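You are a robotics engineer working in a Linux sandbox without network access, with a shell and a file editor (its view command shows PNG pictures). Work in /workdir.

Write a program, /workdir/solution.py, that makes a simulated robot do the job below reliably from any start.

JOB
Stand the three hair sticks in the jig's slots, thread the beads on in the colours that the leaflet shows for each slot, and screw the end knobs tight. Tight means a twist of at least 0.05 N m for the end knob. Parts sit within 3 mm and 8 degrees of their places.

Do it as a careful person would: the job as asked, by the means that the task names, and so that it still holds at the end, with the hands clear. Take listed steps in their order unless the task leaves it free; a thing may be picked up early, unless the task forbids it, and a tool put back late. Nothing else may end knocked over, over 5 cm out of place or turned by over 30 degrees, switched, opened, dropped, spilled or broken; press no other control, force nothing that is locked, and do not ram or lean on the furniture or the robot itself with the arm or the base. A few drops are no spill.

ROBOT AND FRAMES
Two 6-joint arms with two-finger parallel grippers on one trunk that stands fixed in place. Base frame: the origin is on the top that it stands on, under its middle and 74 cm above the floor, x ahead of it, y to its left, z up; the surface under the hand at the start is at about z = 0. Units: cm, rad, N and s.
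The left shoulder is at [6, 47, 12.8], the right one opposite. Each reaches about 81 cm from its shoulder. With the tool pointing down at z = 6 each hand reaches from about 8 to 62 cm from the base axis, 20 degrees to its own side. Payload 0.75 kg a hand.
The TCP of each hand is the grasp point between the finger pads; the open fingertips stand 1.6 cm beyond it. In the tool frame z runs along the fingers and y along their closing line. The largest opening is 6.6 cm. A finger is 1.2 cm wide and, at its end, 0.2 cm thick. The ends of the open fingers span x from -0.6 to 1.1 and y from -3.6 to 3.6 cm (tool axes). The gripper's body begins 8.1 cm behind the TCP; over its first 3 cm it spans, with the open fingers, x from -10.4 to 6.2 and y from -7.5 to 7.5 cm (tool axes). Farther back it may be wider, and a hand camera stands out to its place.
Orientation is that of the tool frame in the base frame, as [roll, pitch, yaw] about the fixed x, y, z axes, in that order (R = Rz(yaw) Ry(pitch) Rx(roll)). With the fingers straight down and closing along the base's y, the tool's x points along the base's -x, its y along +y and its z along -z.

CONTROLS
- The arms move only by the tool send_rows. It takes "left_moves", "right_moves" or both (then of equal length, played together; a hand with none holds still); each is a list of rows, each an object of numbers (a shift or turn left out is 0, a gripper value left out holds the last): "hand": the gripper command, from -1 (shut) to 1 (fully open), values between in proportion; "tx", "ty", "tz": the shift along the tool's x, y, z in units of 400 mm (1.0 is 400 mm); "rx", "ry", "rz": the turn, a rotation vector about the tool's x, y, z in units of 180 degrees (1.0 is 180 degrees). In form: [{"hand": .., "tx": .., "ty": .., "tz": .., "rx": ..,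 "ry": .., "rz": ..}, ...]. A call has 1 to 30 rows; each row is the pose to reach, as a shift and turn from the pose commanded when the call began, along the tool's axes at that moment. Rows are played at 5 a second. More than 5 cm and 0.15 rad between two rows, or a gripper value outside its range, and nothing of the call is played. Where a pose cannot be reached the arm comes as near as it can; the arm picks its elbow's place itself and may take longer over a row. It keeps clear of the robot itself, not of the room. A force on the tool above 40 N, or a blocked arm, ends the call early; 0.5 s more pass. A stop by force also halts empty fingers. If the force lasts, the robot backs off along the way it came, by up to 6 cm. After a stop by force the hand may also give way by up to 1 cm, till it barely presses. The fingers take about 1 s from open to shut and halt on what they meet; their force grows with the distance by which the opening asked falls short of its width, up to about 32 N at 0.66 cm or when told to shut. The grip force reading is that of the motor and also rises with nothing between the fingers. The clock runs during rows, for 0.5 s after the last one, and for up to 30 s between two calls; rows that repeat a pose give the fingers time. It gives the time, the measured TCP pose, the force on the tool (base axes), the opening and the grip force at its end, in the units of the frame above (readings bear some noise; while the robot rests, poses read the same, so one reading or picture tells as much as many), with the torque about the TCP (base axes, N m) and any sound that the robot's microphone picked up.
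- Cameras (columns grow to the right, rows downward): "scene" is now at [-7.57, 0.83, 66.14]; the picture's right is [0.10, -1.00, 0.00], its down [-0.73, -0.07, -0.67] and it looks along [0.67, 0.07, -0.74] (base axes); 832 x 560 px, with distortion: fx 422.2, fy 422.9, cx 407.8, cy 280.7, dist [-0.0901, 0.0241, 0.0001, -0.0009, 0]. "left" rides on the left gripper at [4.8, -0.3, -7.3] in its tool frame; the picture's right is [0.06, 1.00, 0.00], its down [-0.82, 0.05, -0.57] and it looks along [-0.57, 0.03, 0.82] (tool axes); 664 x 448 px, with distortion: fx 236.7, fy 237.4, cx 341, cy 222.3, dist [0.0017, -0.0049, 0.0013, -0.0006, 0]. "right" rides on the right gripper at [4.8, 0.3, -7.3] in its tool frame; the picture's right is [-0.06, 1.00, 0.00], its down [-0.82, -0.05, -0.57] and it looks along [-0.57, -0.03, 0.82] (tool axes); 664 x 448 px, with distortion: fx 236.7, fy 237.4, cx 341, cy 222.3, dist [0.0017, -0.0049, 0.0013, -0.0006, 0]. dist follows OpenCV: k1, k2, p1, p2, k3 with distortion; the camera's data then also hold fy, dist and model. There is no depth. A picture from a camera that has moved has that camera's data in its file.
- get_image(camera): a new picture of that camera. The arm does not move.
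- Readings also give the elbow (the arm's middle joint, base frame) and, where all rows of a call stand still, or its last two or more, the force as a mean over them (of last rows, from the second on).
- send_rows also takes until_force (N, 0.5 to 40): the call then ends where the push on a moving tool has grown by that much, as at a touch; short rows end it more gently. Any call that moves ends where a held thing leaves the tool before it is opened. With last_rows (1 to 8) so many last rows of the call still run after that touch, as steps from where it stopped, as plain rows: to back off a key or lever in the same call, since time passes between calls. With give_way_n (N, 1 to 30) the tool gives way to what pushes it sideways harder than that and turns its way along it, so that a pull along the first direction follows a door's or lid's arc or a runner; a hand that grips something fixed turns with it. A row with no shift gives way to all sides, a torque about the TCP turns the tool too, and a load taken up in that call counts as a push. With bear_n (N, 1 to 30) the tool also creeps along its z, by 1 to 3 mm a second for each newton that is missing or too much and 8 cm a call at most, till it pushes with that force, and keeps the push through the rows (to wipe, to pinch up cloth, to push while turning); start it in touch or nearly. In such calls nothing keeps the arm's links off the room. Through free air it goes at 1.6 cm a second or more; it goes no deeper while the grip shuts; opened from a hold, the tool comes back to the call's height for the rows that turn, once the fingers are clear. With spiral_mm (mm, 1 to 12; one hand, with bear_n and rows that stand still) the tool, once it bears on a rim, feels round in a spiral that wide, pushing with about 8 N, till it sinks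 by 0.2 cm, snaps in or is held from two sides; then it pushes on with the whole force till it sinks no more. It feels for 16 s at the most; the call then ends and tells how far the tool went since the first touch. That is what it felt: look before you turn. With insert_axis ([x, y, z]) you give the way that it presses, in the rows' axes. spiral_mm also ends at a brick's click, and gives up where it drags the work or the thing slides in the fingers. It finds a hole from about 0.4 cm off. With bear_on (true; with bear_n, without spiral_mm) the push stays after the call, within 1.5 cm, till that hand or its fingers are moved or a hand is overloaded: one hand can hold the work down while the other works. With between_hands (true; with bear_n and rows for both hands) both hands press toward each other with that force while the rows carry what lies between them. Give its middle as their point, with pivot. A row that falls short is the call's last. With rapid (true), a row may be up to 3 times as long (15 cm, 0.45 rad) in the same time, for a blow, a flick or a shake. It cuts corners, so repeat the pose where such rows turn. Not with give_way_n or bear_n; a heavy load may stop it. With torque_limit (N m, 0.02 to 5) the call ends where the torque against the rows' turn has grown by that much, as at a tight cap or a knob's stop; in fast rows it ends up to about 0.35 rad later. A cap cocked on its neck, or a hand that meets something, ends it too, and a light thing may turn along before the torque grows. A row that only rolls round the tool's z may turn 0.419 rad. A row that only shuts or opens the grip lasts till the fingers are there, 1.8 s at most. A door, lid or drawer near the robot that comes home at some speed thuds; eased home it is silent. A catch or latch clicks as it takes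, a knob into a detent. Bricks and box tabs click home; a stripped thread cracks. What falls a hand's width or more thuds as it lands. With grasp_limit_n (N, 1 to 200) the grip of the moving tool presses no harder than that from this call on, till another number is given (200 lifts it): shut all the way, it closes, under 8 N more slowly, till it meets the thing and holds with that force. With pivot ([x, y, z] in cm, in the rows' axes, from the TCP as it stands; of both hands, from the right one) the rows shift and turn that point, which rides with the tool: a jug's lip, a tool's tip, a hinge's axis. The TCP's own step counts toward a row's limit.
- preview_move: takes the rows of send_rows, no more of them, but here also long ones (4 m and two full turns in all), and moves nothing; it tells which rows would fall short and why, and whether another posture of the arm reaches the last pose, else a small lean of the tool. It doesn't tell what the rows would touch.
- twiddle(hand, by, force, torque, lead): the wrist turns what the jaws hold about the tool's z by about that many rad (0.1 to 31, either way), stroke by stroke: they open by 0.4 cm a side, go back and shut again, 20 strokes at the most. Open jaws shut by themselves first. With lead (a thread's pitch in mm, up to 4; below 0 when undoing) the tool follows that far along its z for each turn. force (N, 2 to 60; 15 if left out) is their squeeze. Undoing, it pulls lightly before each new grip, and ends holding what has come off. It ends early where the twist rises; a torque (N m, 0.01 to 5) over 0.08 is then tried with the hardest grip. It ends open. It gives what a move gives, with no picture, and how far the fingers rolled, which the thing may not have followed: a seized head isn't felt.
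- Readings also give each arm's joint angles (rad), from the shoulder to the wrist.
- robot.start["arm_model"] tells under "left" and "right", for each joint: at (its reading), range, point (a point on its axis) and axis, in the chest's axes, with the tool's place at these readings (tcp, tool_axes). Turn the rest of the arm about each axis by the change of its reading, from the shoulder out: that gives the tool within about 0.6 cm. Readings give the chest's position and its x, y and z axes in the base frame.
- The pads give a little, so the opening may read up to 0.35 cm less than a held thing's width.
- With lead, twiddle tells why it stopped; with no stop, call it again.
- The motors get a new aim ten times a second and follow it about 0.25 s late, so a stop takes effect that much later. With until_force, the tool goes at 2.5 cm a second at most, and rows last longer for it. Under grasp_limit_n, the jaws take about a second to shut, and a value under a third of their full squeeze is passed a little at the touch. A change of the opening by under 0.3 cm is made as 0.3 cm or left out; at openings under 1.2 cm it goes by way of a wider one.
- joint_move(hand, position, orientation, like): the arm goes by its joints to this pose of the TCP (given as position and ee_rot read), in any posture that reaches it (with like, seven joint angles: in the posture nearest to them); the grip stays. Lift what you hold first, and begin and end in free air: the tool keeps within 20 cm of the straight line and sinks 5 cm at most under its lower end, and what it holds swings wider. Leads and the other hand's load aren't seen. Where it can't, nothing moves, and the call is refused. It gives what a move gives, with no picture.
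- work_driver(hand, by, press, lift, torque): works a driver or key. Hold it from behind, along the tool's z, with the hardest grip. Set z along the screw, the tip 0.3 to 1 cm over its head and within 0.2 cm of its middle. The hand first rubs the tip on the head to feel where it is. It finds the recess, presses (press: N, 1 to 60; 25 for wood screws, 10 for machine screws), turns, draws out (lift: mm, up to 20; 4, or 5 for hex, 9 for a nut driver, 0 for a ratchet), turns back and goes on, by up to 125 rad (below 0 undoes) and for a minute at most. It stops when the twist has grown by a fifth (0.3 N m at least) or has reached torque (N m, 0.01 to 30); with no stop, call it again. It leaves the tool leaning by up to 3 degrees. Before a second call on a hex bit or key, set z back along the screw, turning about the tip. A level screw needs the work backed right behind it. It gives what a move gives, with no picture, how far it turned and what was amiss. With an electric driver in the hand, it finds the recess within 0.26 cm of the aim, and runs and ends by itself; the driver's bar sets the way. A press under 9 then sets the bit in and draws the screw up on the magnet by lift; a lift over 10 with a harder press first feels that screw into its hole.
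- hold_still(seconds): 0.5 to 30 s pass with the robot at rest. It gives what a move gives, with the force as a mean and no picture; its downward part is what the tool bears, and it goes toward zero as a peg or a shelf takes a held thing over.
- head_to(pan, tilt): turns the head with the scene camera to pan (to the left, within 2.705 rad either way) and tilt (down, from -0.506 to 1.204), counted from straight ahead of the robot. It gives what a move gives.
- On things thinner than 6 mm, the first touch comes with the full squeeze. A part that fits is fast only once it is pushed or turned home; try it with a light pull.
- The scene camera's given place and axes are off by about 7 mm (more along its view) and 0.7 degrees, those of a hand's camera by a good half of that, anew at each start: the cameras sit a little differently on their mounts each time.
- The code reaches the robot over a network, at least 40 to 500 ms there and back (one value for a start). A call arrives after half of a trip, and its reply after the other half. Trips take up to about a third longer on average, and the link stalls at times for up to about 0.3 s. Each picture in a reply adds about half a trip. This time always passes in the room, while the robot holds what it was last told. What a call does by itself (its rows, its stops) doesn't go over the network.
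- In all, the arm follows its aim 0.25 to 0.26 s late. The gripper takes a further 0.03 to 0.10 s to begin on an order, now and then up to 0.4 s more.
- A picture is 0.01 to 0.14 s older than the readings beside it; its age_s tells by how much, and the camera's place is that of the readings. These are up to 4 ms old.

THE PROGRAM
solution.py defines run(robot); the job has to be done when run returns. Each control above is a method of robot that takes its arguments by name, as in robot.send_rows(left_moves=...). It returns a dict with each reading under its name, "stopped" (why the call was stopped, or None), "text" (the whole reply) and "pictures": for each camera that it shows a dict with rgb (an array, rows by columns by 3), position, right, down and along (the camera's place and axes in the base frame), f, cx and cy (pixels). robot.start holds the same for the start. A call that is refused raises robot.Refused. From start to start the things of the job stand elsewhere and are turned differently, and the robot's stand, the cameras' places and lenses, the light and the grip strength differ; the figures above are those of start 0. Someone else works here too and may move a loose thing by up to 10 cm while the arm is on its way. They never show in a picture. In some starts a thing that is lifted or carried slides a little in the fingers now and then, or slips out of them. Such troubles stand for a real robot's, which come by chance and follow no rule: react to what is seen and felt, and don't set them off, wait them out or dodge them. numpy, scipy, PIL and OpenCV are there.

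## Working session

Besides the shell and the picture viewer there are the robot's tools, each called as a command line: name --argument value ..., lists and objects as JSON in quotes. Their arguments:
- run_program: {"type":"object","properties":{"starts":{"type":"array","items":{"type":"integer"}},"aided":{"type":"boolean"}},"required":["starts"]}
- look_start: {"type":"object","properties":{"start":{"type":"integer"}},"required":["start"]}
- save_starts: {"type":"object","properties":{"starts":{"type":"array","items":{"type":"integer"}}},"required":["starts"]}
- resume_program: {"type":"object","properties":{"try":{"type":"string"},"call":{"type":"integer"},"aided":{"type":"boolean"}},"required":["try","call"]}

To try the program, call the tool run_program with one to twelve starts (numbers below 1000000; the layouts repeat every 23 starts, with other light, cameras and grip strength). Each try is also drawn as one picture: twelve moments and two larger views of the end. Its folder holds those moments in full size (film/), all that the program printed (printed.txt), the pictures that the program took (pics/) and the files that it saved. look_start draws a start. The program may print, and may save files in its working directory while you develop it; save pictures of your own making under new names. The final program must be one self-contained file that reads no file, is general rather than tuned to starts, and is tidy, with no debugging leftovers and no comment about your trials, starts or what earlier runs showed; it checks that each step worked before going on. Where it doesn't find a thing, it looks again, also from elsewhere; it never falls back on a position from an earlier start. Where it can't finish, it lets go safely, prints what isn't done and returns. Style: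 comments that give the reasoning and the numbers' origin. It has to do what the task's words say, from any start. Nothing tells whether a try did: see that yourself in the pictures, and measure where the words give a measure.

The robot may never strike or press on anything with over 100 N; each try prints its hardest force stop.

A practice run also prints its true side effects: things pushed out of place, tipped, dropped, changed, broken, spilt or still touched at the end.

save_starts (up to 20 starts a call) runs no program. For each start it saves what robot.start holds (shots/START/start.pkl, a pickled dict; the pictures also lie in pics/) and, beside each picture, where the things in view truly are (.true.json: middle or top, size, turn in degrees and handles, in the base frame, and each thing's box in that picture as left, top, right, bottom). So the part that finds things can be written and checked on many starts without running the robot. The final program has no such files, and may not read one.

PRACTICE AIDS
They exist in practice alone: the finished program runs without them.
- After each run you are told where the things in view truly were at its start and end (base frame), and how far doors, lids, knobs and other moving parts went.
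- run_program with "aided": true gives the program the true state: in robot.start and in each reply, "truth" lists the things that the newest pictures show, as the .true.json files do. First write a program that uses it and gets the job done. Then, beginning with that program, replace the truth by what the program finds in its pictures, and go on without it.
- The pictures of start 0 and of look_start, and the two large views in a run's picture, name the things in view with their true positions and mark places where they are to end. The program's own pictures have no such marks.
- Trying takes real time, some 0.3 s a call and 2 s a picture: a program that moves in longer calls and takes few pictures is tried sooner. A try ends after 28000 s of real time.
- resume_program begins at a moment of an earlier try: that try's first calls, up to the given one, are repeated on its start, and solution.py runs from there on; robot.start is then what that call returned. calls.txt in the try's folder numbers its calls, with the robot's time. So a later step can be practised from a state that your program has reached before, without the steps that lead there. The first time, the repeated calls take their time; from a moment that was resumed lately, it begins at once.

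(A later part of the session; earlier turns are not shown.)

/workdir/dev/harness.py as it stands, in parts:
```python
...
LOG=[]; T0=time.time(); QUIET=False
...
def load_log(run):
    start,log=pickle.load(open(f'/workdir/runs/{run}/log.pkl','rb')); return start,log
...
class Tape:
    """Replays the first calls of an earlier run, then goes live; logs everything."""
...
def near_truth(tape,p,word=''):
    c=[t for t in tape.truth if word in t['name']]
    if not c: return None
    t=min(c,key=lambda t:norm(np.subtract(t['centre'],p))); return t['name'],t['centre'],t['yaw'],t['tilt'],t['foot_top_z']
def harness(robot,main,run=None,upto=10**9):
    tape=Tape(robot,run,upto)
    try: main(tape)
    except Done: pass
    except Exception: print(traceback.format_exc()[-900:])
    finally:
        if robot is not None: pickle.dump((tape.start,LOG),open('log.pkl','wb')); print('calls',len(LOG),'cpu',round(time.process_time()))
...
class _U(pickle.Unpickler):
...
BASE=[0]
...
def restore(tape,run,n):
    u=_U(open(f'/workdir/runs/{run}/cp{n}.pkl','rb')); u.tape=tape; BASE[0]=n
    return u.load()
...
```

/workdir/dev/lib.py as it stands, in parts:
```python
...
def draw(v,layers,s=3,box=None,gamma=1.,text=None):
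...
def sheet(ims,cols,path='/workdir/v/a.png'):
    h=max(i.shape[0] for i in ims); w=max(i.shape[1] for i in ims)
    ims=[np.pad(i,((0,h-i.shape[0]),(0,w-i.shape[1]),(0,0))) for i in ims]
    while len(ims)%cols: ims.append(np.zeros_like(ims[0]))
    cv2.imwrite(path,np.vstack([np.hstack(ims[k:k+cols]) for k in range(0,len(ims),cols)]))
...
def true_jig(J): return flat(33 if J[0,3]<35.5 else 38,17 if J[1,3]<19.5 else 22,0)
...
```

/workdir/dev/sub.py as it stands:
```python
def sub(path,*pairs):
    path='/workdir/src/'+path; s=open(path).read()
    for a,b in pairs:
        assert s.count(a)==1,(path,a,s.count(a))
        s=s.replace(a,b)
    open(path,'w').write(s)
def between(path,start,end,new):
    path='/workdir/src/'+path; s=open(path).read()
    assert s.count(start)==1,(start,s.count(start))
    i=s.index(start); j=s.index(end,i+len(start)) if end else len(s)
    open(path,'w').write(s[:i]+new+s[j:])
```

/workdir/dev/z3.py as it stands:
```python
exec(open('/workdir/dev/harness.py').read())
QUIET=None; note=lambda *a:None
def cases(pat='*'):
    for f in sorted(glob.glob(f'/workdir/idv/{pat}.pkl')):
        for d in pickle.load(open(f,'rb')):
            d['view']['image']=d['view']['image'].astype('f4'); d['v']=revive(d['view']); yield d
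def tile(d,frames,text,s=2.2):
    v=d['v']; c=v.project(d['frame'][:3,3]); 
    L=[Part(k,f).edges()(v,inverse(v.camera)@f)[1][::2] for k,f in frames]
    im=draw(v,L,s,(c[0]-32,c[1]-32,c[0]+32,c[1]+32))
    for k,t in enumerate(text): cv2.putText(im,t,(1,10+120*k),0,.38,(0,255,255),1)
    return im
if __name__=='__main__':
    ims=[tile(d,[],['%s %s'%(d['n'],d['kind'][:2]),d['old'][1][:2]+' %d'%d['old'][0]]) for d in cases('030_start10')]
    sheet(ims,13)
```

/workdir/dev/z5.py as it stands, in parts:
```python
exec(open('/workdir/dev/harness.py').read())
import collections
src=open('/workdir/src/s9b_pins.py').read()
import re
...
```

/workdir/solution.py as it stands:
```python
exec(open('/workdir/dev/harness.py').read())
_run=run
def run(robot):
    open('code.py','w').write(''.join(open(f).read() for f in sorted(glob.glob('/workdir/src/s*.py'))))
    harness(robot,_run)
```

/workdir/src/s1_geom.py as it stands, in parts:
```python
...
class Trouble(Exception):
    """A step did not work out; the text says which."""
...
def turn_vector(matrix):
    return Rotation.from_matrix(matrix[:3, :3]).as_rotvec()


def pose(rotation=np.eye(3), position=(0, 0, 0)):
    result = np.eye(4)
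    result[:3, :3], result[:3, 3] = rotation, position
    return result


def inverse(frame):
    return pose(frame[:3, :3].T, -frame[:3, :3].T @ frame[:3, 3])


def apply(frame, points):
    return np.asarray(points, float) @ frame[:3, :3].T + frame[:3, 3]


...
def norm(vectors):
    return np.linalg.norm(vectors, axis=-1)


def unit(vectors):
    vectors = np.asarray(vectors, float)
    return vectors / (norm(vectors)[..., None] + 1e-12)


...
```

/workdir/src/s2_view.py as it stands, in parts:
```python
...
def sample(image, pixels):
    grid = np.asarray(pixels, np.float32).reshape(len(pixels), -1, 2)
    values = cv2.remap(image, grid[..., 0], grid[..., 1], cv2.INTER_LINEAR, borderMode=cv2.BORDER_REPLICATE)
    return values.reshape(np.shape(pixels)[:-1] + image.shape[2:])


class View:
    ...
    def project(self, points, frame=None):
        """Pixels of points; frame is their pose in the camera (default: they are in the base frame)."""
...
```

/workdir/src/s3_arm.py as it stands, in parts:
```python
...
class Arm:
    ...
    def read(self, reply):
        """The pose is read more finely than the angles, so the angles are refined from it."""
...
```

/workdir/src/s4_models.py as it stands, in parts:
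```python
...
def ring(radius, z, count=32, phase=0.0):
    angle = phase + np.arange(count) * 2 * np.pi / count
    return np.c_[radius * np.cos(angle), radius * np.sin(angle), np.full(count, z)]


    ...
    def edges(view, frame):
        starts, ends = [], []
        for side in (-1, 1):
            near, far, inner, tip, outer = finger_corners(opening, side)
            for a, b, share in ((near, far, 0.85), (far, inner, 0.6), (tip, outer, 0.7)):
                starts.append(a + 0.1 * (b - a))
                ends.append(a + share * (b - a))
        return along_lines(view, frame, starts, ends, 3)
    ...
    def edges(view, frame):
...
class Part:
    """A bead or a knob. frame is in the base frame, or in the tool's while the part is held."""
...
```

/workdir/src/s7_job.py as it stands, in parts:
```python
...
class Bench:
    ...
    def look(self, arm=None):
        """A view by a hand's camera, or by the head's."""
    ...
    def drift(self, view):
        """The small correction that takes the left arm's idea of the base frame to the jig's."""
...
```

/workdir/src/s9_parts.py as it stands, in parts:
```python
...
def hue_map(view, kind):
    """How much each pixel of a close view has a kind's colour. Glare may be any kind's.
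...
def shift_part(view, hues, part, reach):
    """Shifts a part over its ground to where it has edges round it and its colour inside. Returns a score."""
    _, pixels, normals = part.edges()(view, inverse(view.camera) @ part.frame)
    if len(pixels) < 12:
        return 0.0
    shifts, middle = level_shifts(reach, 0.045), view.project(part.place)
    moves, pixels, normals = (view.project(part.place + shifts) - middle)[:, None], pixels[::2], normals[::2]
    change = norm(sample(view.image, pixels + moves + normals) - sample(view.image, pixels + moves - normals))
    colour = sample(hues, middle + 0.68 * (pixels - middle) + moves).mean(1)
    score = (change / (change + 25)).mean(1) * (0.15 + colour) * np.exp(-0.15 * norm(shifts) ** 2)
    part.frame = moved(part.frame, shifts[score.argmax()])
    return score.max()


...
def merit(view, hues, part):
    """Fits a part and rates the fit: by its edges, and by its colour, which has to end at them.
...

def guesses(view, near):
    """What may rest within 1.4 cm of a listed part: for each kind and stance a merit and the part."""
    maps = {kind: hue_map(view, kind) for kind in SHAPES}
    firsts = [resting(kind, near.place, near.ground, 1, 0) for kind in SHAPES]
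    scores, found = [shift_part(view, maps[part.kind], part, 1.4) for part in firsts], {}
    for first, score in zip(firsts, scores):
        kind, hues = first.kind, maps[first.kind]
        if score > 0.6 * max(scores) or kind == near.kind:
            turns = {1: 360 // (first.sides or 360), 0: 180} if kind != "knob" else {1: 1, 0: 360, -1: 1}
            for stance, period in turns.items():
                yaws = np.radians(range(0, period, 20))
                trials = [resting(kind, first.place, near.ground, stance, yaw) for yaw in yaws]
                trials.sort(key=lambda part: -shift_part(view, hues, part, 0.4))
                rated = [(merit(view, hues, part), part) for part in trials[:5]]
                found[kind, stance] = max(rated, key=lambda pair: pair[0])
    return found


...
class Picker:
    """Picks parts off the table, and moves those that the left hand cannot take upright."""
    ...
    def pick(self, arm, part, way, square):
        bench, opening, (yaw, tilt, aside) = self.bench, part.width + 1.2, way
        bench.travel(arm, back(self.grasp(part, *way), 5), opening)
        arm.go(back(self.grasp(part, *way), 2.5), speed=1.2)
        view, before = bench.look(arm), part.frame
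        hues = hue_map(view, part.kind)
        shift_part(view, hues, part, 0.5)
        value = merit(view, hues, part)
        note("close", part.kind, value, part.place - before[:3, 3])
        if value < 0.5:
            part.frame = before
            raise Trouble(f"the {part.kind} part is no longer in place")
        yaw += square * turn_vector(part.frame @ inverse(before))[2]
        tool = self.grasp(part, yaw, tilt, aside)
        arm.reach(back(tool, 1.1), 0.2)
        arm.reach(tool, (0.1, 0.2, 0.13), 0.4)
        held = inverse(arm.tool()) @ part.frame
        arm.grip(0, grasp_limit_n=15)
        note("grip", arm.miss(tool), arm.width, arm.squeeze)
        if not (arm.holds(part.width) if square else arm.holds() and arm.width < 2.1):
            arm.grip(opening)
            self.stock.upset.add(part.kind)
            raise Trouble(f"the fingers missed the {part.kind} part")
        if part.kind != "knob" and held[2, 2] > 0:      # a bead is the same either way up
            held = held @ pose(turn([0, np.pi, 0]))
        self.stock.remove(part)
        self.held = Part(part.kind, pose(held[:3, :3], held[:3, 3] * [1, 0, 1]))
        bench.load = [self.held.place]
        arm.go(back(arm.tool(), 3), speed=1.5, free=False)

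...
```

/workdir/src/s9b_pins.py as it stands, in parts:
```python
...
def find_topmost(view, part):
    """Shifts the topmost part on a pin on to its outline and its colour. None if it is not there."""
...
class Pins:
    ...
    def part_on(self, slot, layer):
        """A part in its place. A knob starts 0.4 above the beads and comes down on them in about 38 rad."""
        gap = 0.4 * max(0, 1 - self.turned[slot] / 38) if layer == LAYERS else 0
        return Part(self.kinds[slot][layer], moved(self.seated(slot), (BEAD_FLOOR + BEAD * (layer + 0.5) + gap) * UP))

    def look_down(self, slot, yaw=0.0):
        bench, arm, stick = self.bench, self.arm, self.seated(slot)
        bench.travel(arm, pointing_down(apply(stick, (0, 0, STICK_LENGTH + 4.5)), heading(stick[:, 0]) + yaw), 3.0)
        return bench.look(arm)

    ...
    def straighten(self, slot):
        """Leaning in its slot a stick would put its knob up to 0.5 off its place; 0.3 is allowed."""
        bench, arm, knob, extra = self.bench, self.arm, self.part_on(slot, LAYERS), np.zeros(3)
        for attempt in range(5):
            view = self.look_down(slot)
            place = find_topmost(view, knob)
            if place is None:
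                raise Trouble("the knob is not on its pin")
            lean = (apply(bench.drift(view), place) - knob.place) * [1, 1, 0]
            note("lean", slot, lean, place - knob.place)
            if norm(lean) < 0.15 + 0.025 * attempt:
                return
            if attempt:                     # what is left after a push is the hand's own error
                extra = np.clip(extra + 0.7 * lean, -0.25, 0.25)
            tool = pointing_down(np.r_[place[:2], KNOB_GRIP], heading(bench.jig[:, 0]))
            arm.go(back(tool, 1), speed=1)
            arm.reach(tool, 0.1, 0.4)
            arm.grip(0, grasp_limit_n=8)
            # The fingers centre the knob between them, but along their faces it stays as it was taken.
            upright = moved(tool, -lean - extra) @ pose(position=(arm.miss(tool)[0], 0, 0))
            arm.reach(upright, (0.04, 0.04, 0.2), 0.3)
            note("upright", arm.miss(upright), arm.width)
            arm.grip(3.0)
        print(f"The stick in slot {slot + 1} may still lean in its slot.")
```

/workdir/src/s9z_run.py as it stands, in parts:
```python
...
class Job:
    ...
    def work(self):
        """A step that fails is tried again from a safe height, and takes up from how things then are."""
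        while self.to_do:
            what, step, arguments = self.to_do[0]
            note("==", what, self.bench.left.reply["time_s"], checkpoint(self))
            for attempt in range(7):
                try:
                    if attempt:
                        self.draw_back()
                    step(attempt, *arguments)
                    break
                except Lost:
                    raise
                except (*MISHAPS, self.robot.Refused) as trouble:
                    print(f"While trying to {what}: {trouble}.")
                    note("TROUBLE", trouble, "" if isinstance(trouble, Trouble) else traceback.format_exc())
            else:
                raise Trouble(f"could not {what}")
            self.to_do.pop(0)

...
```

```bash
cd /workdir; cat > dev/z6.py <<'E'
exec(open('/workdir/dev/harness.py').read())
import re
E=[]
for run in sys.argv[1:]:
    L=load_log(run)[1]; row=[]
    lines=[l for l in open(f'/workdir/runs/{run}/notes.txt') if '| lean' in l]
    for i,l in enumerate(lines):
        m=re.match(r'(\d+)\| lean (\d) \[([^\]]*)\]',l); n,slot=int(m[1]),int(m[2]); lean=np.array(m[3].split(),float)[:2]
        T=L[n-1][2]['truth']; st=[t for t in T if 'stick' in t['name']]
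        jx=33 if st[0]['centre'][0]<35.5 else 38; jy=17 if np.mean([t['centre'][1] for t in st])<19.5 else 22
        nom=np.array([jx,jy+SLOTS[slot]])
        kn=[t for t in T if 'knob' in t['name'] and norm(np.subtract(t['centre'][:2],nom))<1]
        s=[t for t in st if norm(np.subtract(t['centre'][:2],nom))<1]
        last=i+1==len(lines) or f'lean {slot}' not in lines[i+1]
        if kn:
            tr=np.subtract(kn[0]['centre'][:2],nom); E.append(np.r_[lean,tr])
            if last: row.append(f'{lean} true {tr} tilt {kn[0]["tilt"]} stick {np.subtract(s[0]["centre"][:2],nom)} {s[0]["tilt"]}')
    print(run,len(lines),' | '.join(row))
E=np.array(E); print(len(E),(E[:,2:]-E[:,:2]).mean(0),(E[:,2:]-E[:,:2]).std(0), np.polyfit(E[:,0],E[:,2],1), np.polyfit(E[:,1],E[:,3],1))
E
python dev/z6.py 032_start24 032_start27 032_start30 034_start25 034_start26 034_start28 034_start29 034_start31 034_start32; grep -h -B9 -A6 TROUBLE runs/034_start{31,32}/notes.txt | cut -c1-150 | grep -v "down\|stroke\|regrip\|topmost knob"
```

```text
032_start24 7 [0.12 0.01] true [0.1 0. ] tilt 0 stick [0. 0.] 0
032_start27 12 [-0.11 -0.04] true [-0.2 -0.1] tilt 1 stick [-0.1  0. ] 1
032_start30 6 [-0.17 -0.01] true [-0.3 -0.1] tilt 1 stick [-0.1  0. ] 1
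034_start25 10 [-0.17  0.04] true [-0.3  0. ] tilt 1 stick [-0.1  0. ] 1
034_start26 5 [0.11 0.01] true [0. 0.] tilt 0 stick [0. 0.] 0
034_start28 4 [-0.15 -0.01] true [-0.2  0. ] tilt 1 stick [-0.1  0. ] 1
034_start29 7 [-0.14 -0.01] true [-0.2  0. ] tilt 1 stick [-0.1  0. ] 1
034_start31 6 [0.02 0.05] true [0. 0.] tilt 0 stick [0. 0.] 0
034_start32 7 [-0.15  0.09] true [-0.3  0.1] tilt 1 stick [-0.1  0. ] 1
21 [-0.08 -0.02] [0.05 0.03] [ 0.99 -0.08] [ 1.03 -0.02]
412| topmost pink 0.77 [ 0.13 -0.05  0.  ]
412| == thread bead 3 in slot 2 663.40 412
412| fetch blue blue 0.81 [24.66 18.39  0.6 ] left
414|   is it [blue 1] 1.05 [white 1] 0.55 [-0.32  0.16 -0.02] [-0.  0.  1.]
414| way left [-2.49 0 0] True
417| close blue 0.47 [-0.13 -0.16 -0.03]
417| TROUBLE the blue part is no longer in place 
420| topmost blue 0.33 None
422| topmost blue 0.33 None
422| fetch blue blue 1.00 [24.34 18.54  0.58] left
424|   is it [blue 1] 1.04 [blue 0] 0.54 [ 0.08 -0.05  0.02] [-0. -0.  1.]
424| way left [-2.46 0 0] True
427| close blue 0.49 [-0.19 -0.09 -0.01]
427| TROUBLE the blue part is no longer in place 
430| topmost blue 0.33 None
432| topmost blue 0.33 None
432| fetch blue blue 1.00 [24.43 18.5   0.6 ] left
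434|   is it [blue 1] 1.06 [blue 0] 0.51 [-0.02  0.06 -0.02] [ 0. -0.  1.]
434| way left [-2.57 0 0] True
437| close blue 0.61 [-0.14 -0.   -0.06]
--
253| topmost green 0.60 [0.07 0.04 0.  ]
253| == thread bead 1 in slot 2 292.50 253
253| fetch blue blue 0.73 [27.6 15.4  0.6] left
255|   is it [blue 1] 0.95 [blue 0] 0.45 [ 0.03 -0.2  -0.02] [0. 0. 1.]
255| way left [-2.84 0 0] True
258| close blue 0.42 [-0.29 -0.1   0.02]
258| TROUBLE the blue part is no longer in place 
262| topmost blue 0.33 None
264| topmost blue 0.33 None
264| fetch blue blue 1.00 [27.63 15.2   0.58] left
266|   is it [blue 1] 0.93 [blue 0] 0.43 [-0.02  0.01 -0.  ] [ 0. -0.  1.]
266| way left [-2.85 0 0] True
269| close blue 0.38 [-0.26 -0.1   0.02]
269| TROUBLE the blue part is no longer in place 
273| topmost blue 0.33 None
275| topmost blue 0.33 None
275| fetch blue blue 1.00 [27.61 15.21  0.57] left
277|   is it [blue 1] 0.88 [blue 0] 0.32 [ 0.02 -0.01 -0.  ] [-0. -0.  1.]
277| way left [-2.82 0 0] True
280| close blue 0.63 [-0.05  0.02 -0.07]
--
458| topmost pink 0.72 [0.22 0.01 0.  ]
458| == thread bead 3 in slot 2 604.00 458
458| fetch blue blue 0.49 [15.2 10.6  0.6] left
460|   is it [blue 1] 0.87 [blue 0] 0.37 [-0.07 -0.31 -0.05] [-0. -0.  1.]
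460| way left [-1.52 0 0] True
463| close blue 0.44 [-0.02 -0.3   0.  ]
463| TROUBLE the blue part is no longer in place 
466| topmost blue 0.33 None
468| topmost blue 0.33 None
468| fetch blue blue 1.00 [15.13 10.29  0.55] left
470|   is it [blue 1] 0.85 [blue 0] 0.35 [0.03 0.01 0.01] [-0.  0.  1.]
472|   is it [blue 1] 0.89 [blue 0] 0.78 [-0.02  0.09  0.  ] [-0. -0.  1.]
472| way left [-0.59 0 0] True
--
851|   is it [knob 1] 1.25 [knob -1] 0.26 [ 0.15  0.04 -0.01] [-0. -0.  1.]
851| way left [0.52 0 0] True
854| close knob 1.22 [ 0.02  0.01 -0.  ]
857| grip [ 0.06 -0.02  0.27] 1.33 14.20
863| held 0.87 148 [-0.07  0.02  1.28] [-0.13  0.02  0.01] [ 0.03 -0.   -1.  ]
863| topmost pink 0.69 [0.13 0.1  0.  ]
863| pin 0.29 [ 0.    0.07 15.5 ]
867| pressed [ 0.09 -0.05 -0.35] [5.40 -5.50 5.30]
872| follow 55.13 14.78
872| TROUBLE the knob did not catch the thread 
879| held 0.65 111 [-0.09  0.02  1.29] [-0.01  0.    0.01] [ 0.03 -0.01 -1.  ]
879| topmost pink 0.74 [-0.17 -0.23  0.  ]
879| pin 0.30 [-0.2 -0.3 15.5]
886| pressed [-0.16  0.02 -0.28] [4.90 -5.00 1.40]
891| follow 16.52 72.18
```

```bash
cd /workdir; cat > dev/z7.py <<'E'
# close views before the grasp, with the outline before and after the fit
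exec(open('/workdir/dev/harness.py').read())
def grab(run,calls):
    ns=sorted(int(f.split('cp')[-1][:-4]) for f in glob.glob(f'/workdir/runs/{run}/cp*.pkl'))
    out=[]
    for c in calls:
        n=max(k for k in ns if k<c)
        LOG.clear(); tape=Tape(None,run,c); LOG.extend(tape.old[:n]); job=restore(tape,run,n); BASE[0]=0
        orig=Picker.pick
        def pick(self,arm,part,way,square):
            b=self.bench; look=b.look
            def spy(a=None):
                v=look(a)
                if len(LOG)==c: out.append((run,c,v,copy.deepcopy(part)))
                return v
            b.look=spy
            try: return orig(self,arm,part,way,square)
            finally: del b.look
        Picker.pick=pick
        try: job.work()
        except Done: pass
        Picker.pick=orig
    return out
def note(*w): pass
def checkpoint(*a): pass
if __name__=='__main__':
    S=grab('034_start31',(417,427,437))+grab('034_start32',(258,269,280,463))
    class P(pickle.Pickler):
        def persistent_id(s,o):
            if isinstance(o,type) and globals().get(o.__name__) is o: return o.__name__
    P(open('/workdir/idv/close.bin','wb')).dump(S); print(len(S))
E
timeout 500 python dev/z7.py
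cat > /tmp/t5.py <<'E'
exec(open('/workdir/dev/harness.py').read())
S=_U(open('/workdir/idv/close.bin','rb')).load(); ims=[]
for run,c,v,part in S:
    a=part.edges()(v,inverse(v.camera)@part.frame)[1]; m=v.project(part.place)
    h=hue_map(v,part.kind); shift_part(v,h,part,.5); val=merit(v,h,part)
    b=part.edges()(v,inverse(v.camera)@part.frame)[1]
    ims.append(draw(v,[a[::2],b[::2]],3,(m[0]-50,m[1]-50,m[0]+50,m[1]+50),text='%d %.2f'%(c,val)))
sheet(ims,4)
E
python /tmp/t5.py
```

```text
While trying to thread bead 3 in slot 2: the blue part is no longer in place.
While trying to thread bead 3 in slot 2: the blue part is no longer in place.
While trying to thread bead 3 in slot 2: the blue part is no longer in place.
While trying to thread bead 3 in slot 2: the blue part is no longer in place.
While trying to thread bead 3 in slot 2: the blue part is no longer in place.
While trying to thread bead 1 in slot 2: the blue part is no longer in place.
While trying to thread bead 1 in slot 2: the blue part is no longer in place.
While trying to thread bead 1 in slot 2: the blue part is no longer in place.
While trying to thread bead 1 in slot 2: the blue part is no longer in place.
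While trying to thread bead 1 in slot 2: the blue part is no longer in place.
While trying to thread bead 3 in slot 2: the blue part is no longer in place.
7
```

View /workdir/v/a.png

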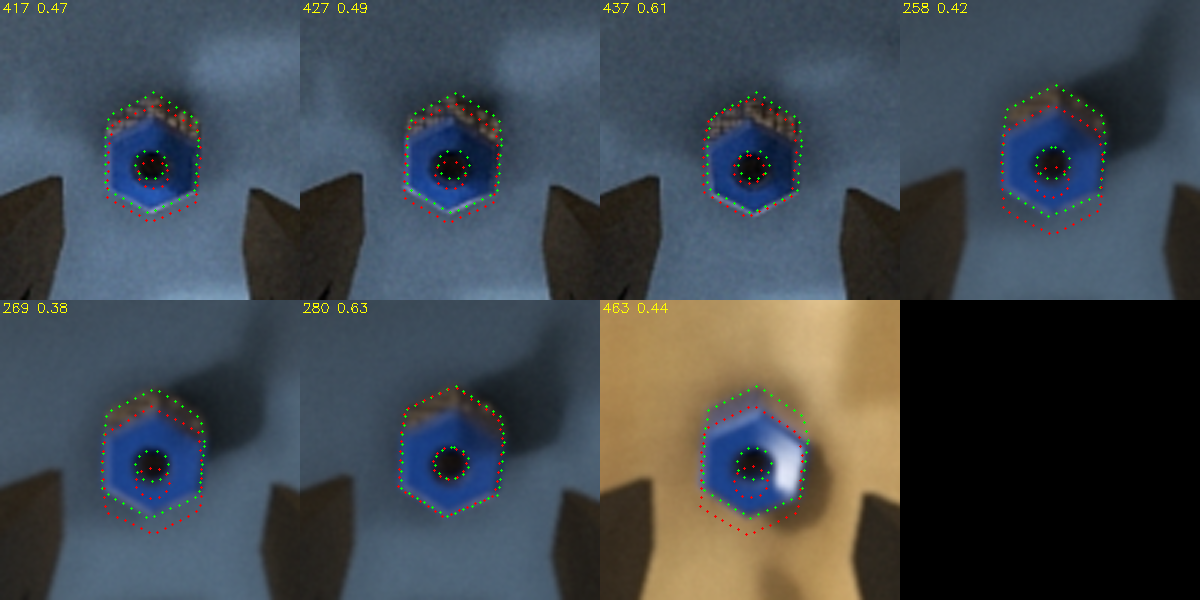

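```bash
cd /workdir; cat dev/z4.py; ls idv | wc -l; (time timeout 550 python dev/z4.py) 2>&1 | tail -22 | cut -c1-170
```

```text
exec(open('/workdir/dev/z3.py').read().split("if __name__")[0])
def st(p): return p.kind[:2]+'DLU'[p.stance+1]
R=[]; M=[]
for d in cases(sys.argv[1]):
    if d['run']=='030_start10' and d['kind']=='knob' and (300<d['n']<1400 or d['n']>1730) and d['n']%7: continue
    t=time.time(); g=guesses(d['v'],Part(d['kind'],d['frame'],1,d['ground'])); t=time.time()-t
    o=sorted(((m-.12*norm((p.place-d['frame'][:3,3])[:2])**2*0+.04*(p.stance==1)+.04*(p.kind==d['kind']),p) for m,p in g.values()),key=lambda x:-x[0]); b,s=o[:2]
    M.append(b[0])
    if b[0]>.7 and (b[0]<.85 or b[0]-s[0]<.12 or b[1].kind!=d['kind'] or b[1].stance<0):
        R.append((b[0],tile(d,[(b[1].kind,b[1].frame)],['%s %s %s'%(d['run'][9:],d['n'],d['kind'][:2]),'%s %.2f %s %.2f'%(st(b[1]),b[0],st(s[1]),b[0]-s[0])])))
print(len(M),len(R),t,np.percentile(M,[25,50,75]))
sheet([r[1] for r in sorted(R,key=lambda r:r[0])][:117],13)
15
Traceback (most recent call last):
  File "/workdir/dev/z4.py", line 4, in <module>
    for d in cases(sys.argv[1]):
                   ~~~~~~~~^^^
IndexError: list index out of range

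real	0m0.387s
user	0m0.549s
sys	0m0.037s
```

```bash
cd /workdir; cat dev/z3.py | head -30; ls -la idv; cat dev/z1.py dev/z2.py | head -60
```

```text
exec(open('/workdir/dev/harness.py').read())
QUIET=None; note=lambda *a:None
def cases(pat='*'):
    for f in sorted(glob.glob(f'/workdir/idv/{pat}.pkl')):
        for d in pickle.load(open(f,'rb')):
            d['view']['image']=d['view']['image'].astype('f4'); d['v']=revive(d['view']); yield d
def tile(d,frames,text,s=2.2):
    v=d['v']; c=v.project(d['frame'][:3,3]); 
    L=[Part(k,f).edges()(v,inverse(v.camera)@f)[1][::2] for k,f in frames]
    im=draw(v,L,s,(c[0]-32,c[1]-32,c[0]+32,c[1]+32))
    for k,t in enumerate(text): cv2.putText(im,t,(1,10+120*k),0,.38,(0,255,255),1)
    return im
if __name__=='__main__':
    ims=[tile(d,[],['%s %s'%(d['n'],d['kind'][:2]),d['old'][1][:2]+' %d'%d['old'][0]]) for d in cases('030_start10')]
    sheet(ims,13)
total 1006592
drwxr-xr-x  2 agent agent      4096 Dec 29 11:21 .
drwxr-xr-x 12 agent agent      4096 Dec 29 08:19 ..
-rw-r--r--  1 agent agent         5 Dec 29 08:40 023_start3.pkl
-rw-r--r--  1 agent agent         5 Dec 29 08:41 023_start9.pkl
-rw-r--r--  1 agent agent  40587286 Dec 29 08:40 027_start10.pkl
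-rw-r--r--  1 agent agent  40587318 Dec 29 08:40 027_start11.pkl
-rw-r--r--  1 agent agent  40587172 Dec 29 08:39 027_start5.pkl
-rw-r--r--  1 agent agent  34178807 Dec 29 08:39 027_start6.pkl
-rw-r--r--  1 agent agent  36314796 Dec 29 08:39 027_start7.pkl
-rw-r--r--  1 agent agent  29900109 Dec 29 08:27 029_start1.pkl
-rw-r--r--  1 agent agent  64066874 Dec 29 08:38 029_start11.pkl
-rw-r--r--  1 agent agent  34171546 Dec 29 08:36 029_start6.pkl
-rw-r--r--  1 agent agent 230657278 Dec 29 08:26 030_start10.pkl
-rw-r--r--  1 agent agent 157967396 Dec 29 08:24 030_start2.pkl
-rw-r--r--  1 agent agent 125895293 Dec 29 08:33 030_start3.pkl
-rw-r--r--  1 agent agent 168712411 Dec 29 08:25 030_start5.pkl
-rw-r--r--  1 agent agent  27075634 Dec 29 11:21 close.bin
exec(open('/workdir/dev/harness.py').read())
QUIET=None
job=restore(Tape(None,'030_start2'),'030_start2',1009)
b=job.bench; print(b.jig[:2,3],heading(b.jig[:,0]),b.leaflet[:3,3])
print([(p.kind,p.place.round(1).tolist(),round(float(p.score),2),len(b.room.things[p])>0) for p in job.stock.parts if norm(p.place[:2]-(32,11))<9])
part=Part('knob',flat(31.8,11,0,.6))
print(job.picker.plan(b.left,part,False))
for yaw in np.radians(range(-180,180,30)):
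    g=[]
    for t in TILTS:
        path=[b.left.solve(back(Picker.grasp(part,wrap(yaw),t,0),d)) for d in (0,3,6)]
        if any(q is None for q in path): g.append('   x   '); continue
        c={n:b.room.clearance(b.left,path,2.6,without=[m for m in b.room.things if m is not n and m!='leaflet']) for n in b.room.things if len(b.room.things[n])}
        n=min(c,key=c.get); g.append('%4.1f%3s'%(c[n],n.kind[:2] if isinstance(n,Part) else str(n).strip("('")[:2]))
    print(round(np.degrees(yaw)),*g)
# replays a run with its own code and keeps what approach saw
import sys; RUN=sys.argv[1]
exec(open('/workdir/dev/harness.py').read())
_note=note; exec(open(f'/workdir/runs/{RUN}/code.py').read()); note=lambda *a:None; checkpoint=lambda *a:0
OUT=[]; _up=Stock.update; _id=Stock.identify; _ap=Picker.approach; CUR={}
def ap(s,arm,part,way):
    CUR.update(kind=part.kind,frame=part.frame.copy(),ground=getattr(part,'ground',0.),fix=[c.astype('f4') for c in s.room.fixtures()]); return _ap(s,arm,part,way)
def idn(s,view,part):
    d=dict(CUR,n=len(LOG),run=RUN,view=dict(view.__dict__,image=view.image.astype('f2')),kind2=part.kind,frame2=part.frame.copy(),score2=part.score,truth=LOG[-1][2].get('truth'))
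    r=_id(s,view,part); d['old']=(r,part.kind,part.frame.copy()); OUT.append(d); return r
Picker.approach=ap; Stock.identify=idn
NOTES='/dev/null'
src=open('/workdir/dev/'+sys.argv[2]).read().split('\n',2)[2] if sys.argv[2]!='-' else 'main=run'
src=src[:src.index('def run(')] if 'def run(' in src else src
main=run; exec(src)
harness(None,main,RUN)
pickle.dump(OUT,open(f'/workdir/idv/{RUN}.pkl','wb')); print(RUN,len(OUT),len(LOG))
```

```bash
cd /workdir; cat > /tmp/e5.py <<'E'
exec(open('dev/sub.py').read())
sub('s9_parts.py',('''    """Shifts a part over its ground to where it has edges round it and its colour inside. Returns a score."""
''','''    """Shifts a part over its ground to where it has edges round it and its colour inside. Returns a score.

    Upright flat sides mirror what is round them, so there the colour is taken from the top alone."""
'''),
("""    colour = sample(hues, middle + 0.68 * (pixels - middle) + moves).mean(1)
""","""    mirrors = part.sides and part.stance == 1
    inside = view.project(part.place + ring(0.5, 0.6, 16)) if mirrors else middle + 0.68 * (pixels - middle)
    colour = sample(hues, inside + moves).mean(1)
"""))
E
cp src/s9_parts.py /tmp/old_parts.py; python /tmp/e5.py; python /tmp/t5.py
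cat > /tmp/t6.py <<'E'
exec(open('/workdir/dev/z3.py').read().split("if __name__")[0])
new=shift_part; g={}; G=dict(globals()); exec(open('/tmp/old_parts.py').read(),G); oldg=G['guesses']; G['note']=note
def st(k): return k[0][:2]+'DLU'[k[1]+1]
n=0; D=[]
for d in cases('0*'):
    if d['kind'] not in('blue','green') and n%5: n+=1; continue
    n+=1; r=[]
    for f in (oldg,guesses):
        g=f(d['v'],Part(d['kind'],d['frame'],1,d['ground'])); k=max(g,key=lambda k:g[k][0]+.04*(k[1]==1)); r.append((st(k),round(float(g[k][0]),2)))
    D.append(r[1][1]-r[0][1])
    if max(r[0][1],r[1][1])>.65 and (r[0][0]!=r[1][0] or abs(r[0][1]-r[1][1])>.05): print(d['run'],d['n'],d['kind'],r)
print(len(D),np.mean(D))
E
timeout 560 python /tmp/t6.py
```

```text
027_start10 237 green [('grU', 1.01), ('grU', 0.89)]
027_start10 269 blue [('blU', 0.92), ('whL', 0.57)]
027_start11 252 blue [('blU', 0.74), ('blU', 0.83)]
027_start5 250 blue [('blU', 0.96), ('blU', 0.66)]
027_start7 259 blue [('blU', 1.06), ('blU', 0.88)]
029_start1 290 blue [('blU', 0.92), ('blU', 0.87)]
029_start11 307 green [('grL', 0.8), ('grL', 0.86)]
029_start11 393 blue [('blU', 0.83), ('blU', 0.77)]
029_start11 587 green [('grU', 0.72), ('grU', 0.64)]
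029_start11 829 blue [('blU', 0.99), ('blU', 0.88)]
030_start10 529 blue [('blU', 0.92), ('blU', 0.54)]
030_start2 615 blue [('blU', 0.97), ('blU', 0.9)]
030_start2 800 green [('grU', 1.01), ('grU', 0.79)]
030_start3 372 blue [('blU', 1.0), ('blU', 0.58)]
030_start5 461 blue [('blU', 0.91), ('blU', 0.69)]
030_start5 618 green [('grU', 1.12), ('yeU', 0.77)]
170 -0.01811764705882353
```

View /workdir/v/a.png

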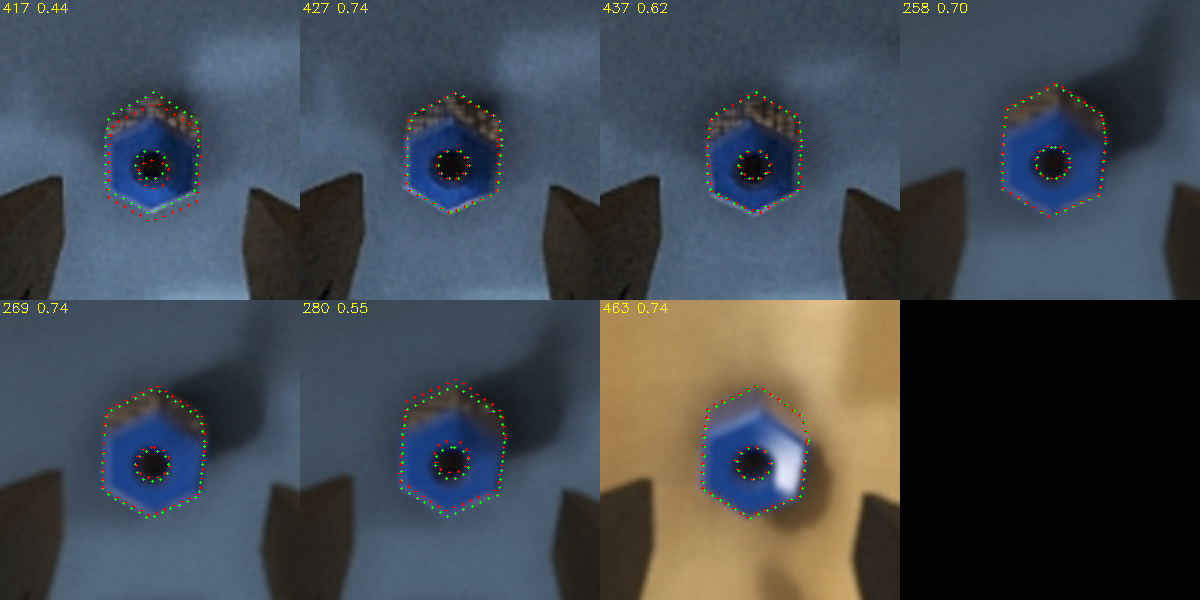

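```bash
cd /workdir; cat > /tmp/e6.py <<'E'
exec(open('dev/sub.py').read())
sub('s9_parts.py',('''    Upright flat sides mirror what is round them, so there the colour is taken from the top alone."""
''','''    Upright flat sides may mirror what is round them; then the colour is on the top alone."""
'''),
("""    mirrors = part.sides and part.stance == 1
    inside = view.project(part.place + ring(0.5, 0.6, 16)) if mirrors else middle + 0.68 * (pixels - middle)
    colour = sample(hues, inside + moves).mean(1)
""","""    colour = sample(hues, middle + 0.68 * (pixels - middle) + moves).mean(1)
    if part.sides and part.stance == 1:
        colour = np.maximum(colour, sample(hues, view.project(part.place + ring(0.5, 0.6, 16)) + moves).mean(1))
"""),
("""        view, before = bench.look(arm), part.frame
        hues = hue_map(view, part.kind)
        shift_part(view, hues, part, 0.5)
        value = merit(view, hues, part)
        note("close", part.kind, value, part.place - before[:3, 3])
        if value < 0.5:
            part.frame = before
            raise Trouble(f"the {part.kind} part is no longer in place")
        yaw += square * turn_vector(part.frame @ inverse(before))[2]
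""","""        value, frame = resight(bench.look(arm), part)
        note("close", part.kind, value, frame[:3, 3] - part.place)
        if value < 0.45:
            raise Trouble(f"the {part.kind} part is no longer in place")
        yaw += square * turn_vector(frame @ inverse(part.frame))[2]
        part.frame = frame
"""),
('''def guesses(view, near):''','''def resight(view, part):
    """The merit and the pose of a part that should still be within 0.5 cm of its pose. Bare ground scores 0."""
    hues, trials = hue_map(view, part.kind), [Part(part.kind, part.frame, ground=part.ground) for _ in range(2)]
    shift_part(view, hues, trials[1], 0.5)
    return max(((merit(view, hues, trial), trial.frame) for trial in trials), key=lambda pair: pair[0])


def guesses(view, near):'''))
E
python /tmp/e6.py; sed -i 's/h=hue_map(v,part.kind); shift_part(v,h,part,.5); val=merit(v,h,part)/val,part.frame=resight(v,part)/' /tmp/t5.py; python /tmp/t5.py; timeout 560 python /tmp/t6.py
```

```text
027_start5 250 blue [('blU', 0.96), ('blU', 0.66)]
029_start1 290 blue [('blU', 0.92), ('blU', 0.87)]
029_start11 307 green [('grL', 0.8), ('grL', 0.86)]
029_start11 393 blue [('blU', 0.83), ('blU', 0.77)]
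030_start10 529 blue [('blU', 0.92), ('blU', 0.54)]
030_start3 372 blue [('blU', 1.0), ('blU', 0.58)]
170 -0.009235294117647059
```

View /workdir/v/a.png

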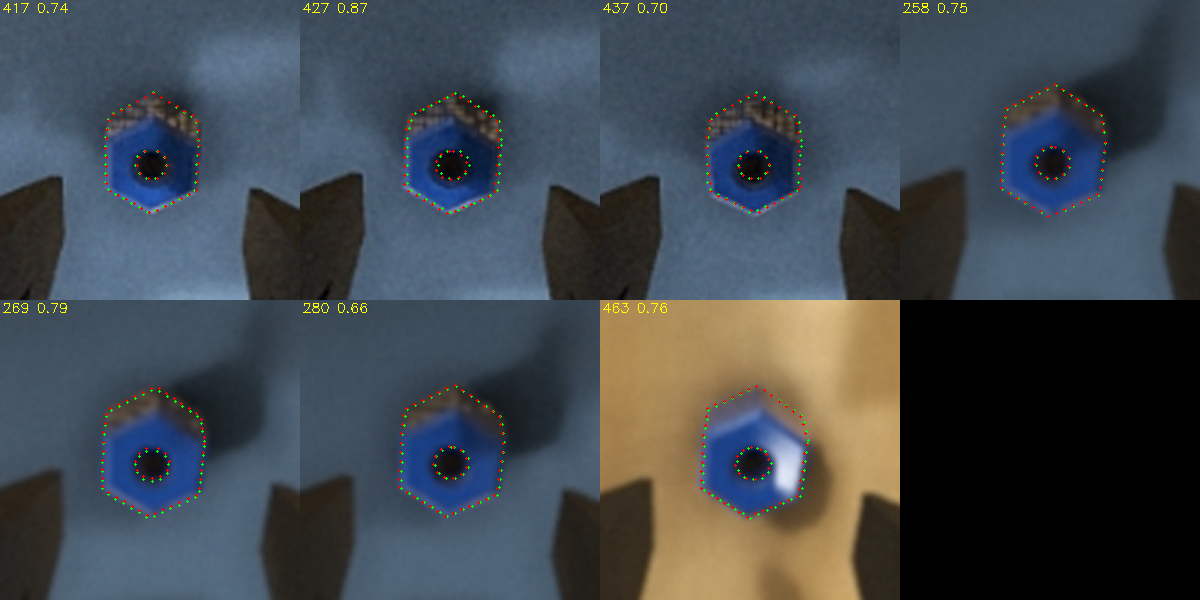

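```bash
cd /workdir; cat > /tmp/e7.py <<'E'
exec(open('dev/sub.py').read())
sub('s9_parts.py',(''' Returns a score.

    Upright flat sides may mirror what is round them; then the colour is on the top alone."""
''',''' Returns a score."""
'''),
("""    if part.sides and part.stance == 1:
        colour = np.maximum(colour, sample(hues, view.project(part.place + ring(0.5, 0.6, 16)) + moves).mean(1))
""",""),
('''within 0.5 cm of its pose. Bare ground scores 0."""''','''within 0.5 cm of its pose.

    Flat sides that mirror their surroundings can lead the shift astray, so the pose as it was is tried too."""'''))
E
python /tmp/e7.py; sed -i 's/^sheet(ims,4)/sheet(ims,4); print([round(resight(v,p)[0],2) for _,_,v,p in _U(open("\/workdir\/idv\/close.bin","rb")).load()])/' /tmp/t5.py; python /tmp/t5.py
cat > dev/r2.py <<'E'
# lean of each knob as seen from four sides
exec(open('/workdir/dev/harness.py').read())
RUN,N=open('/workdir/dev/resume.txt').read().split(); N=int(N)
def main(robot):
    job=restore(robot,RUN,N); b=job.bench; p=job.pins
    for slot in range(3):
        knob=p.part_on(slot,LAYERS); row=[]
        for yaw in (0,-1.57,1.57,3.1,-3.1):
            try:
                v=p.look_down(slot,yaw); place=find_topmost(v,knob)
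                row.append((yaw,(place-knob.place)[:2].round(2).tolist(),(apply(b.drift(v),place)-knob.place)[:2].round(2).tolist()))
            except Exception as e: row.append((yaw,str(e)[:20]))
        print(slot,row,near_truth(robot,apply(true_jig(b.jig)@inverse(b.jig),knob.place),'knob')[1])
def run(robot): harness(robot,main)
E
cp dev/r2.py solution.py; grep "== set" runs/034_start{25,32}/notes.txt runs/032_start24/notes.txt | grep "slot 1"; echo 034_start25 $(grep "== set the stick in slot 1" runs/034_start25/notes.txt | cut -d'|' -f1) > dev/resume.txt; cat dev/resume.txt
```

```text
[np.float64(0.74), np.float64(0.87), np.float64(0.7), np.float64(0.75), np.float64(0.79), np.float64(0.66), np.float64(0.76)]
runs/034_start25/notes.txt:969| == set the stick in slot 1 upright 1688.80 969
runs/034_start32/notes.txt:958| == set the stick in slot 1 upright 1460.20 958
runs/032_start24/notes.txt:875| == set the stick in slot 1 upright 1341.70 875
034_start25 969
```

resume_program --try "034_start25" --call 969 --aided true

```text
start 25: the program ran to its end; ended at 1788 s after 39 calls; force stops 0; side effects: none; picture: runs/035_start25/film.png
truly, at the start (base frame, cm): hair stick middle [38.3, 36.4, 8.6], turned -93.0 degrees; green bead middle [49.6, -0.8, 0.6], turned 63.0 degrees; white bead middle [24.4, 22.1, 0.6], turned -114.0 degrees; pink bead middle [42.0, -0.4, 0.6], turned 134.0 degrees; white bead middle [28.3, 18.6, 0.6], turned 84.0 degrees; hair stick middle [42.4, 34.6, 8.6], turned -158.0 degrees; blue bead middle [49.1, 3.4, 0.6], turned -91.0 degrees; yellow bead middle [28.2, -3.8, 0.6], turned -51.0 degrees; blue bead middle [30.1, 40.1, 0.6], turned -25.0 degrees; white bead middle [41.2, -7.5, 0.6], turned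 -85.0 degrees; hair stick middle [46.8, 32.4, 8.6], turned -48.0 degrees; pink bead middle [22.4, 13.5, 0.6], turned 87.0 degrees; green bead middle [30.6, 25.0, 0.6], turned -133.0 degrees; yellow bead middle [17.0, 20.9, 0.6], turned -35.0 degrees; pink bead middle [46.8, 14.4, 0.6], turned -41.0 degrees; end knob middle [48.0, 8.0, 0.7], turned -85.0 degrees
truly, at the end (base frame, cm): hair stick middle [38.0, 11.3, 9.0], turned -91.0 degrees; green bead middle [38.0, 11.4, 13.2], turned 89.0 degrees; white bead middle [38.2, 22.8, 15.6], turned -58.0 degrees; pink bead middle [38.2, 22.8, 14.4], turned -126.0 degrees; white bead middle [38.2, 22.9, 13.2], turned 144.0 degrees; hair stick middle [38.0, 17.1, 9.0], turned -90.0 degrees; blue bead middle [38.0, 17.3, 14.4], turned 60.0 degrees; yellow bead middle [38.0, 17.3, 13.2], turned 28.0 degrees; blue bead middle [38.0, 17.2, 12.0], turned 8.0 degrees; white bead middle [37.9, 17.3, 15.6], turned -110.0 degrees; hair stick middle [38.1, 22.8, 9.0], turned -91.0 degrees; pink bead middle [38.0, 11.5, 15.6], turned 144.0 degrees; green bead middle [38.1, 22.8, 12.0], turned 1.0 degrees; yellow bead middle [38.0, 11.5, 14.4], turned 37.0 degrees; pink bead middle [38.0, 11.3, 12.0], turned -13.0 degrees; end knob middle [37.9, 11.5, 16.9], turned -63.0 degrees
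0 [(0, [0.25, 0.03], [0.22, 0.04]), (-1.57, [0.16, -0.07], [0.14, -0.03]), (1.57, [0.16, 0.1], [0.14, 0.15]), (3.1, [0.11, 0.04], [0.09, 0.03]), (-3.1, [0.09, 0.01], [0.08, 0.04])] [37.9, 11.5, 16.9]
1 [(0, [0.07, 0.4], [0.08, 0.39]), (-1.57, [-0.0, 0.29], [-0.02, 0.31]), (1.57, [-0.04, 0.44], [-0.02, 0.46]), (3.1, [-0.07, 0.38], [-0.08, 0.38]), (-3.1, [-0.09, 0.39], [-0.08, 0.41])] [37.9, 11.5, 16.9]
2 [(0, [0.04, 0.35], [0.06, 0.35]), (-1.57, [-0.04, 0.29], [-0.06, 0.32]), (1.57, [-0.04, 0.45], [-0.05, 0.43]), (3.1, [-0.11, 0.33], [-0.12, 0.36]), (-3.1, [-0.1, 0.34], [-0.12, 0.34])] [37.9, 11.5, 16.9]
calls 39 cpu 4
```

```bash
cd /workdir; cat > /tmp/e8.py <<'E'
exec(open('dev/sub.py').read())
sub('s9b_pins.py',('''        """Leaning in its slot a stick would put its knob up to 0.5 off its place; 0.3 is allowed."""
''','''        """Leaning in its slot a stick would put its knob up to 0.5 off its place; 0.3 is allowed.

        Seen at a slant a knob seems 0.08 farther off than it is: views from opposite sides differ by twice that."""
'''),
("""        for attempt in range(5):
            view = self.look_down(slot)""","""        for attempt in range(7):
            view = self.look_down(slot)"""),
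("""            lean = (apply(bench.drift(view), place) - knob.place) * [1, 1, 0]
""","""            place = place - 0.08 * unit((place - view.camera[:3, 3]) * [1, 1, 0])
            lean = (apply(bench.drift(view), place) - knob.place) * [1, 1, 0]
"""),("if norm(lean) < 0.15 + 0.025 * attempt:","if norm(lean) < 0.19 + 0.015 * attempt:"))
E
python /tmp/e8.py; python dev/build.py; awk 'length>120{print FNR": "$0}' solution.py; cp solution.py hist/built_a.py
```

```text
unused in straighten {'_attempt'}
unused attrs set()
unused consts ['INTER_LINEAR', 'BORDER_REPLICATE', 'MORPH_BLACKHAT', 'MORPH_CLOSE']
2377 lines; long: []
```

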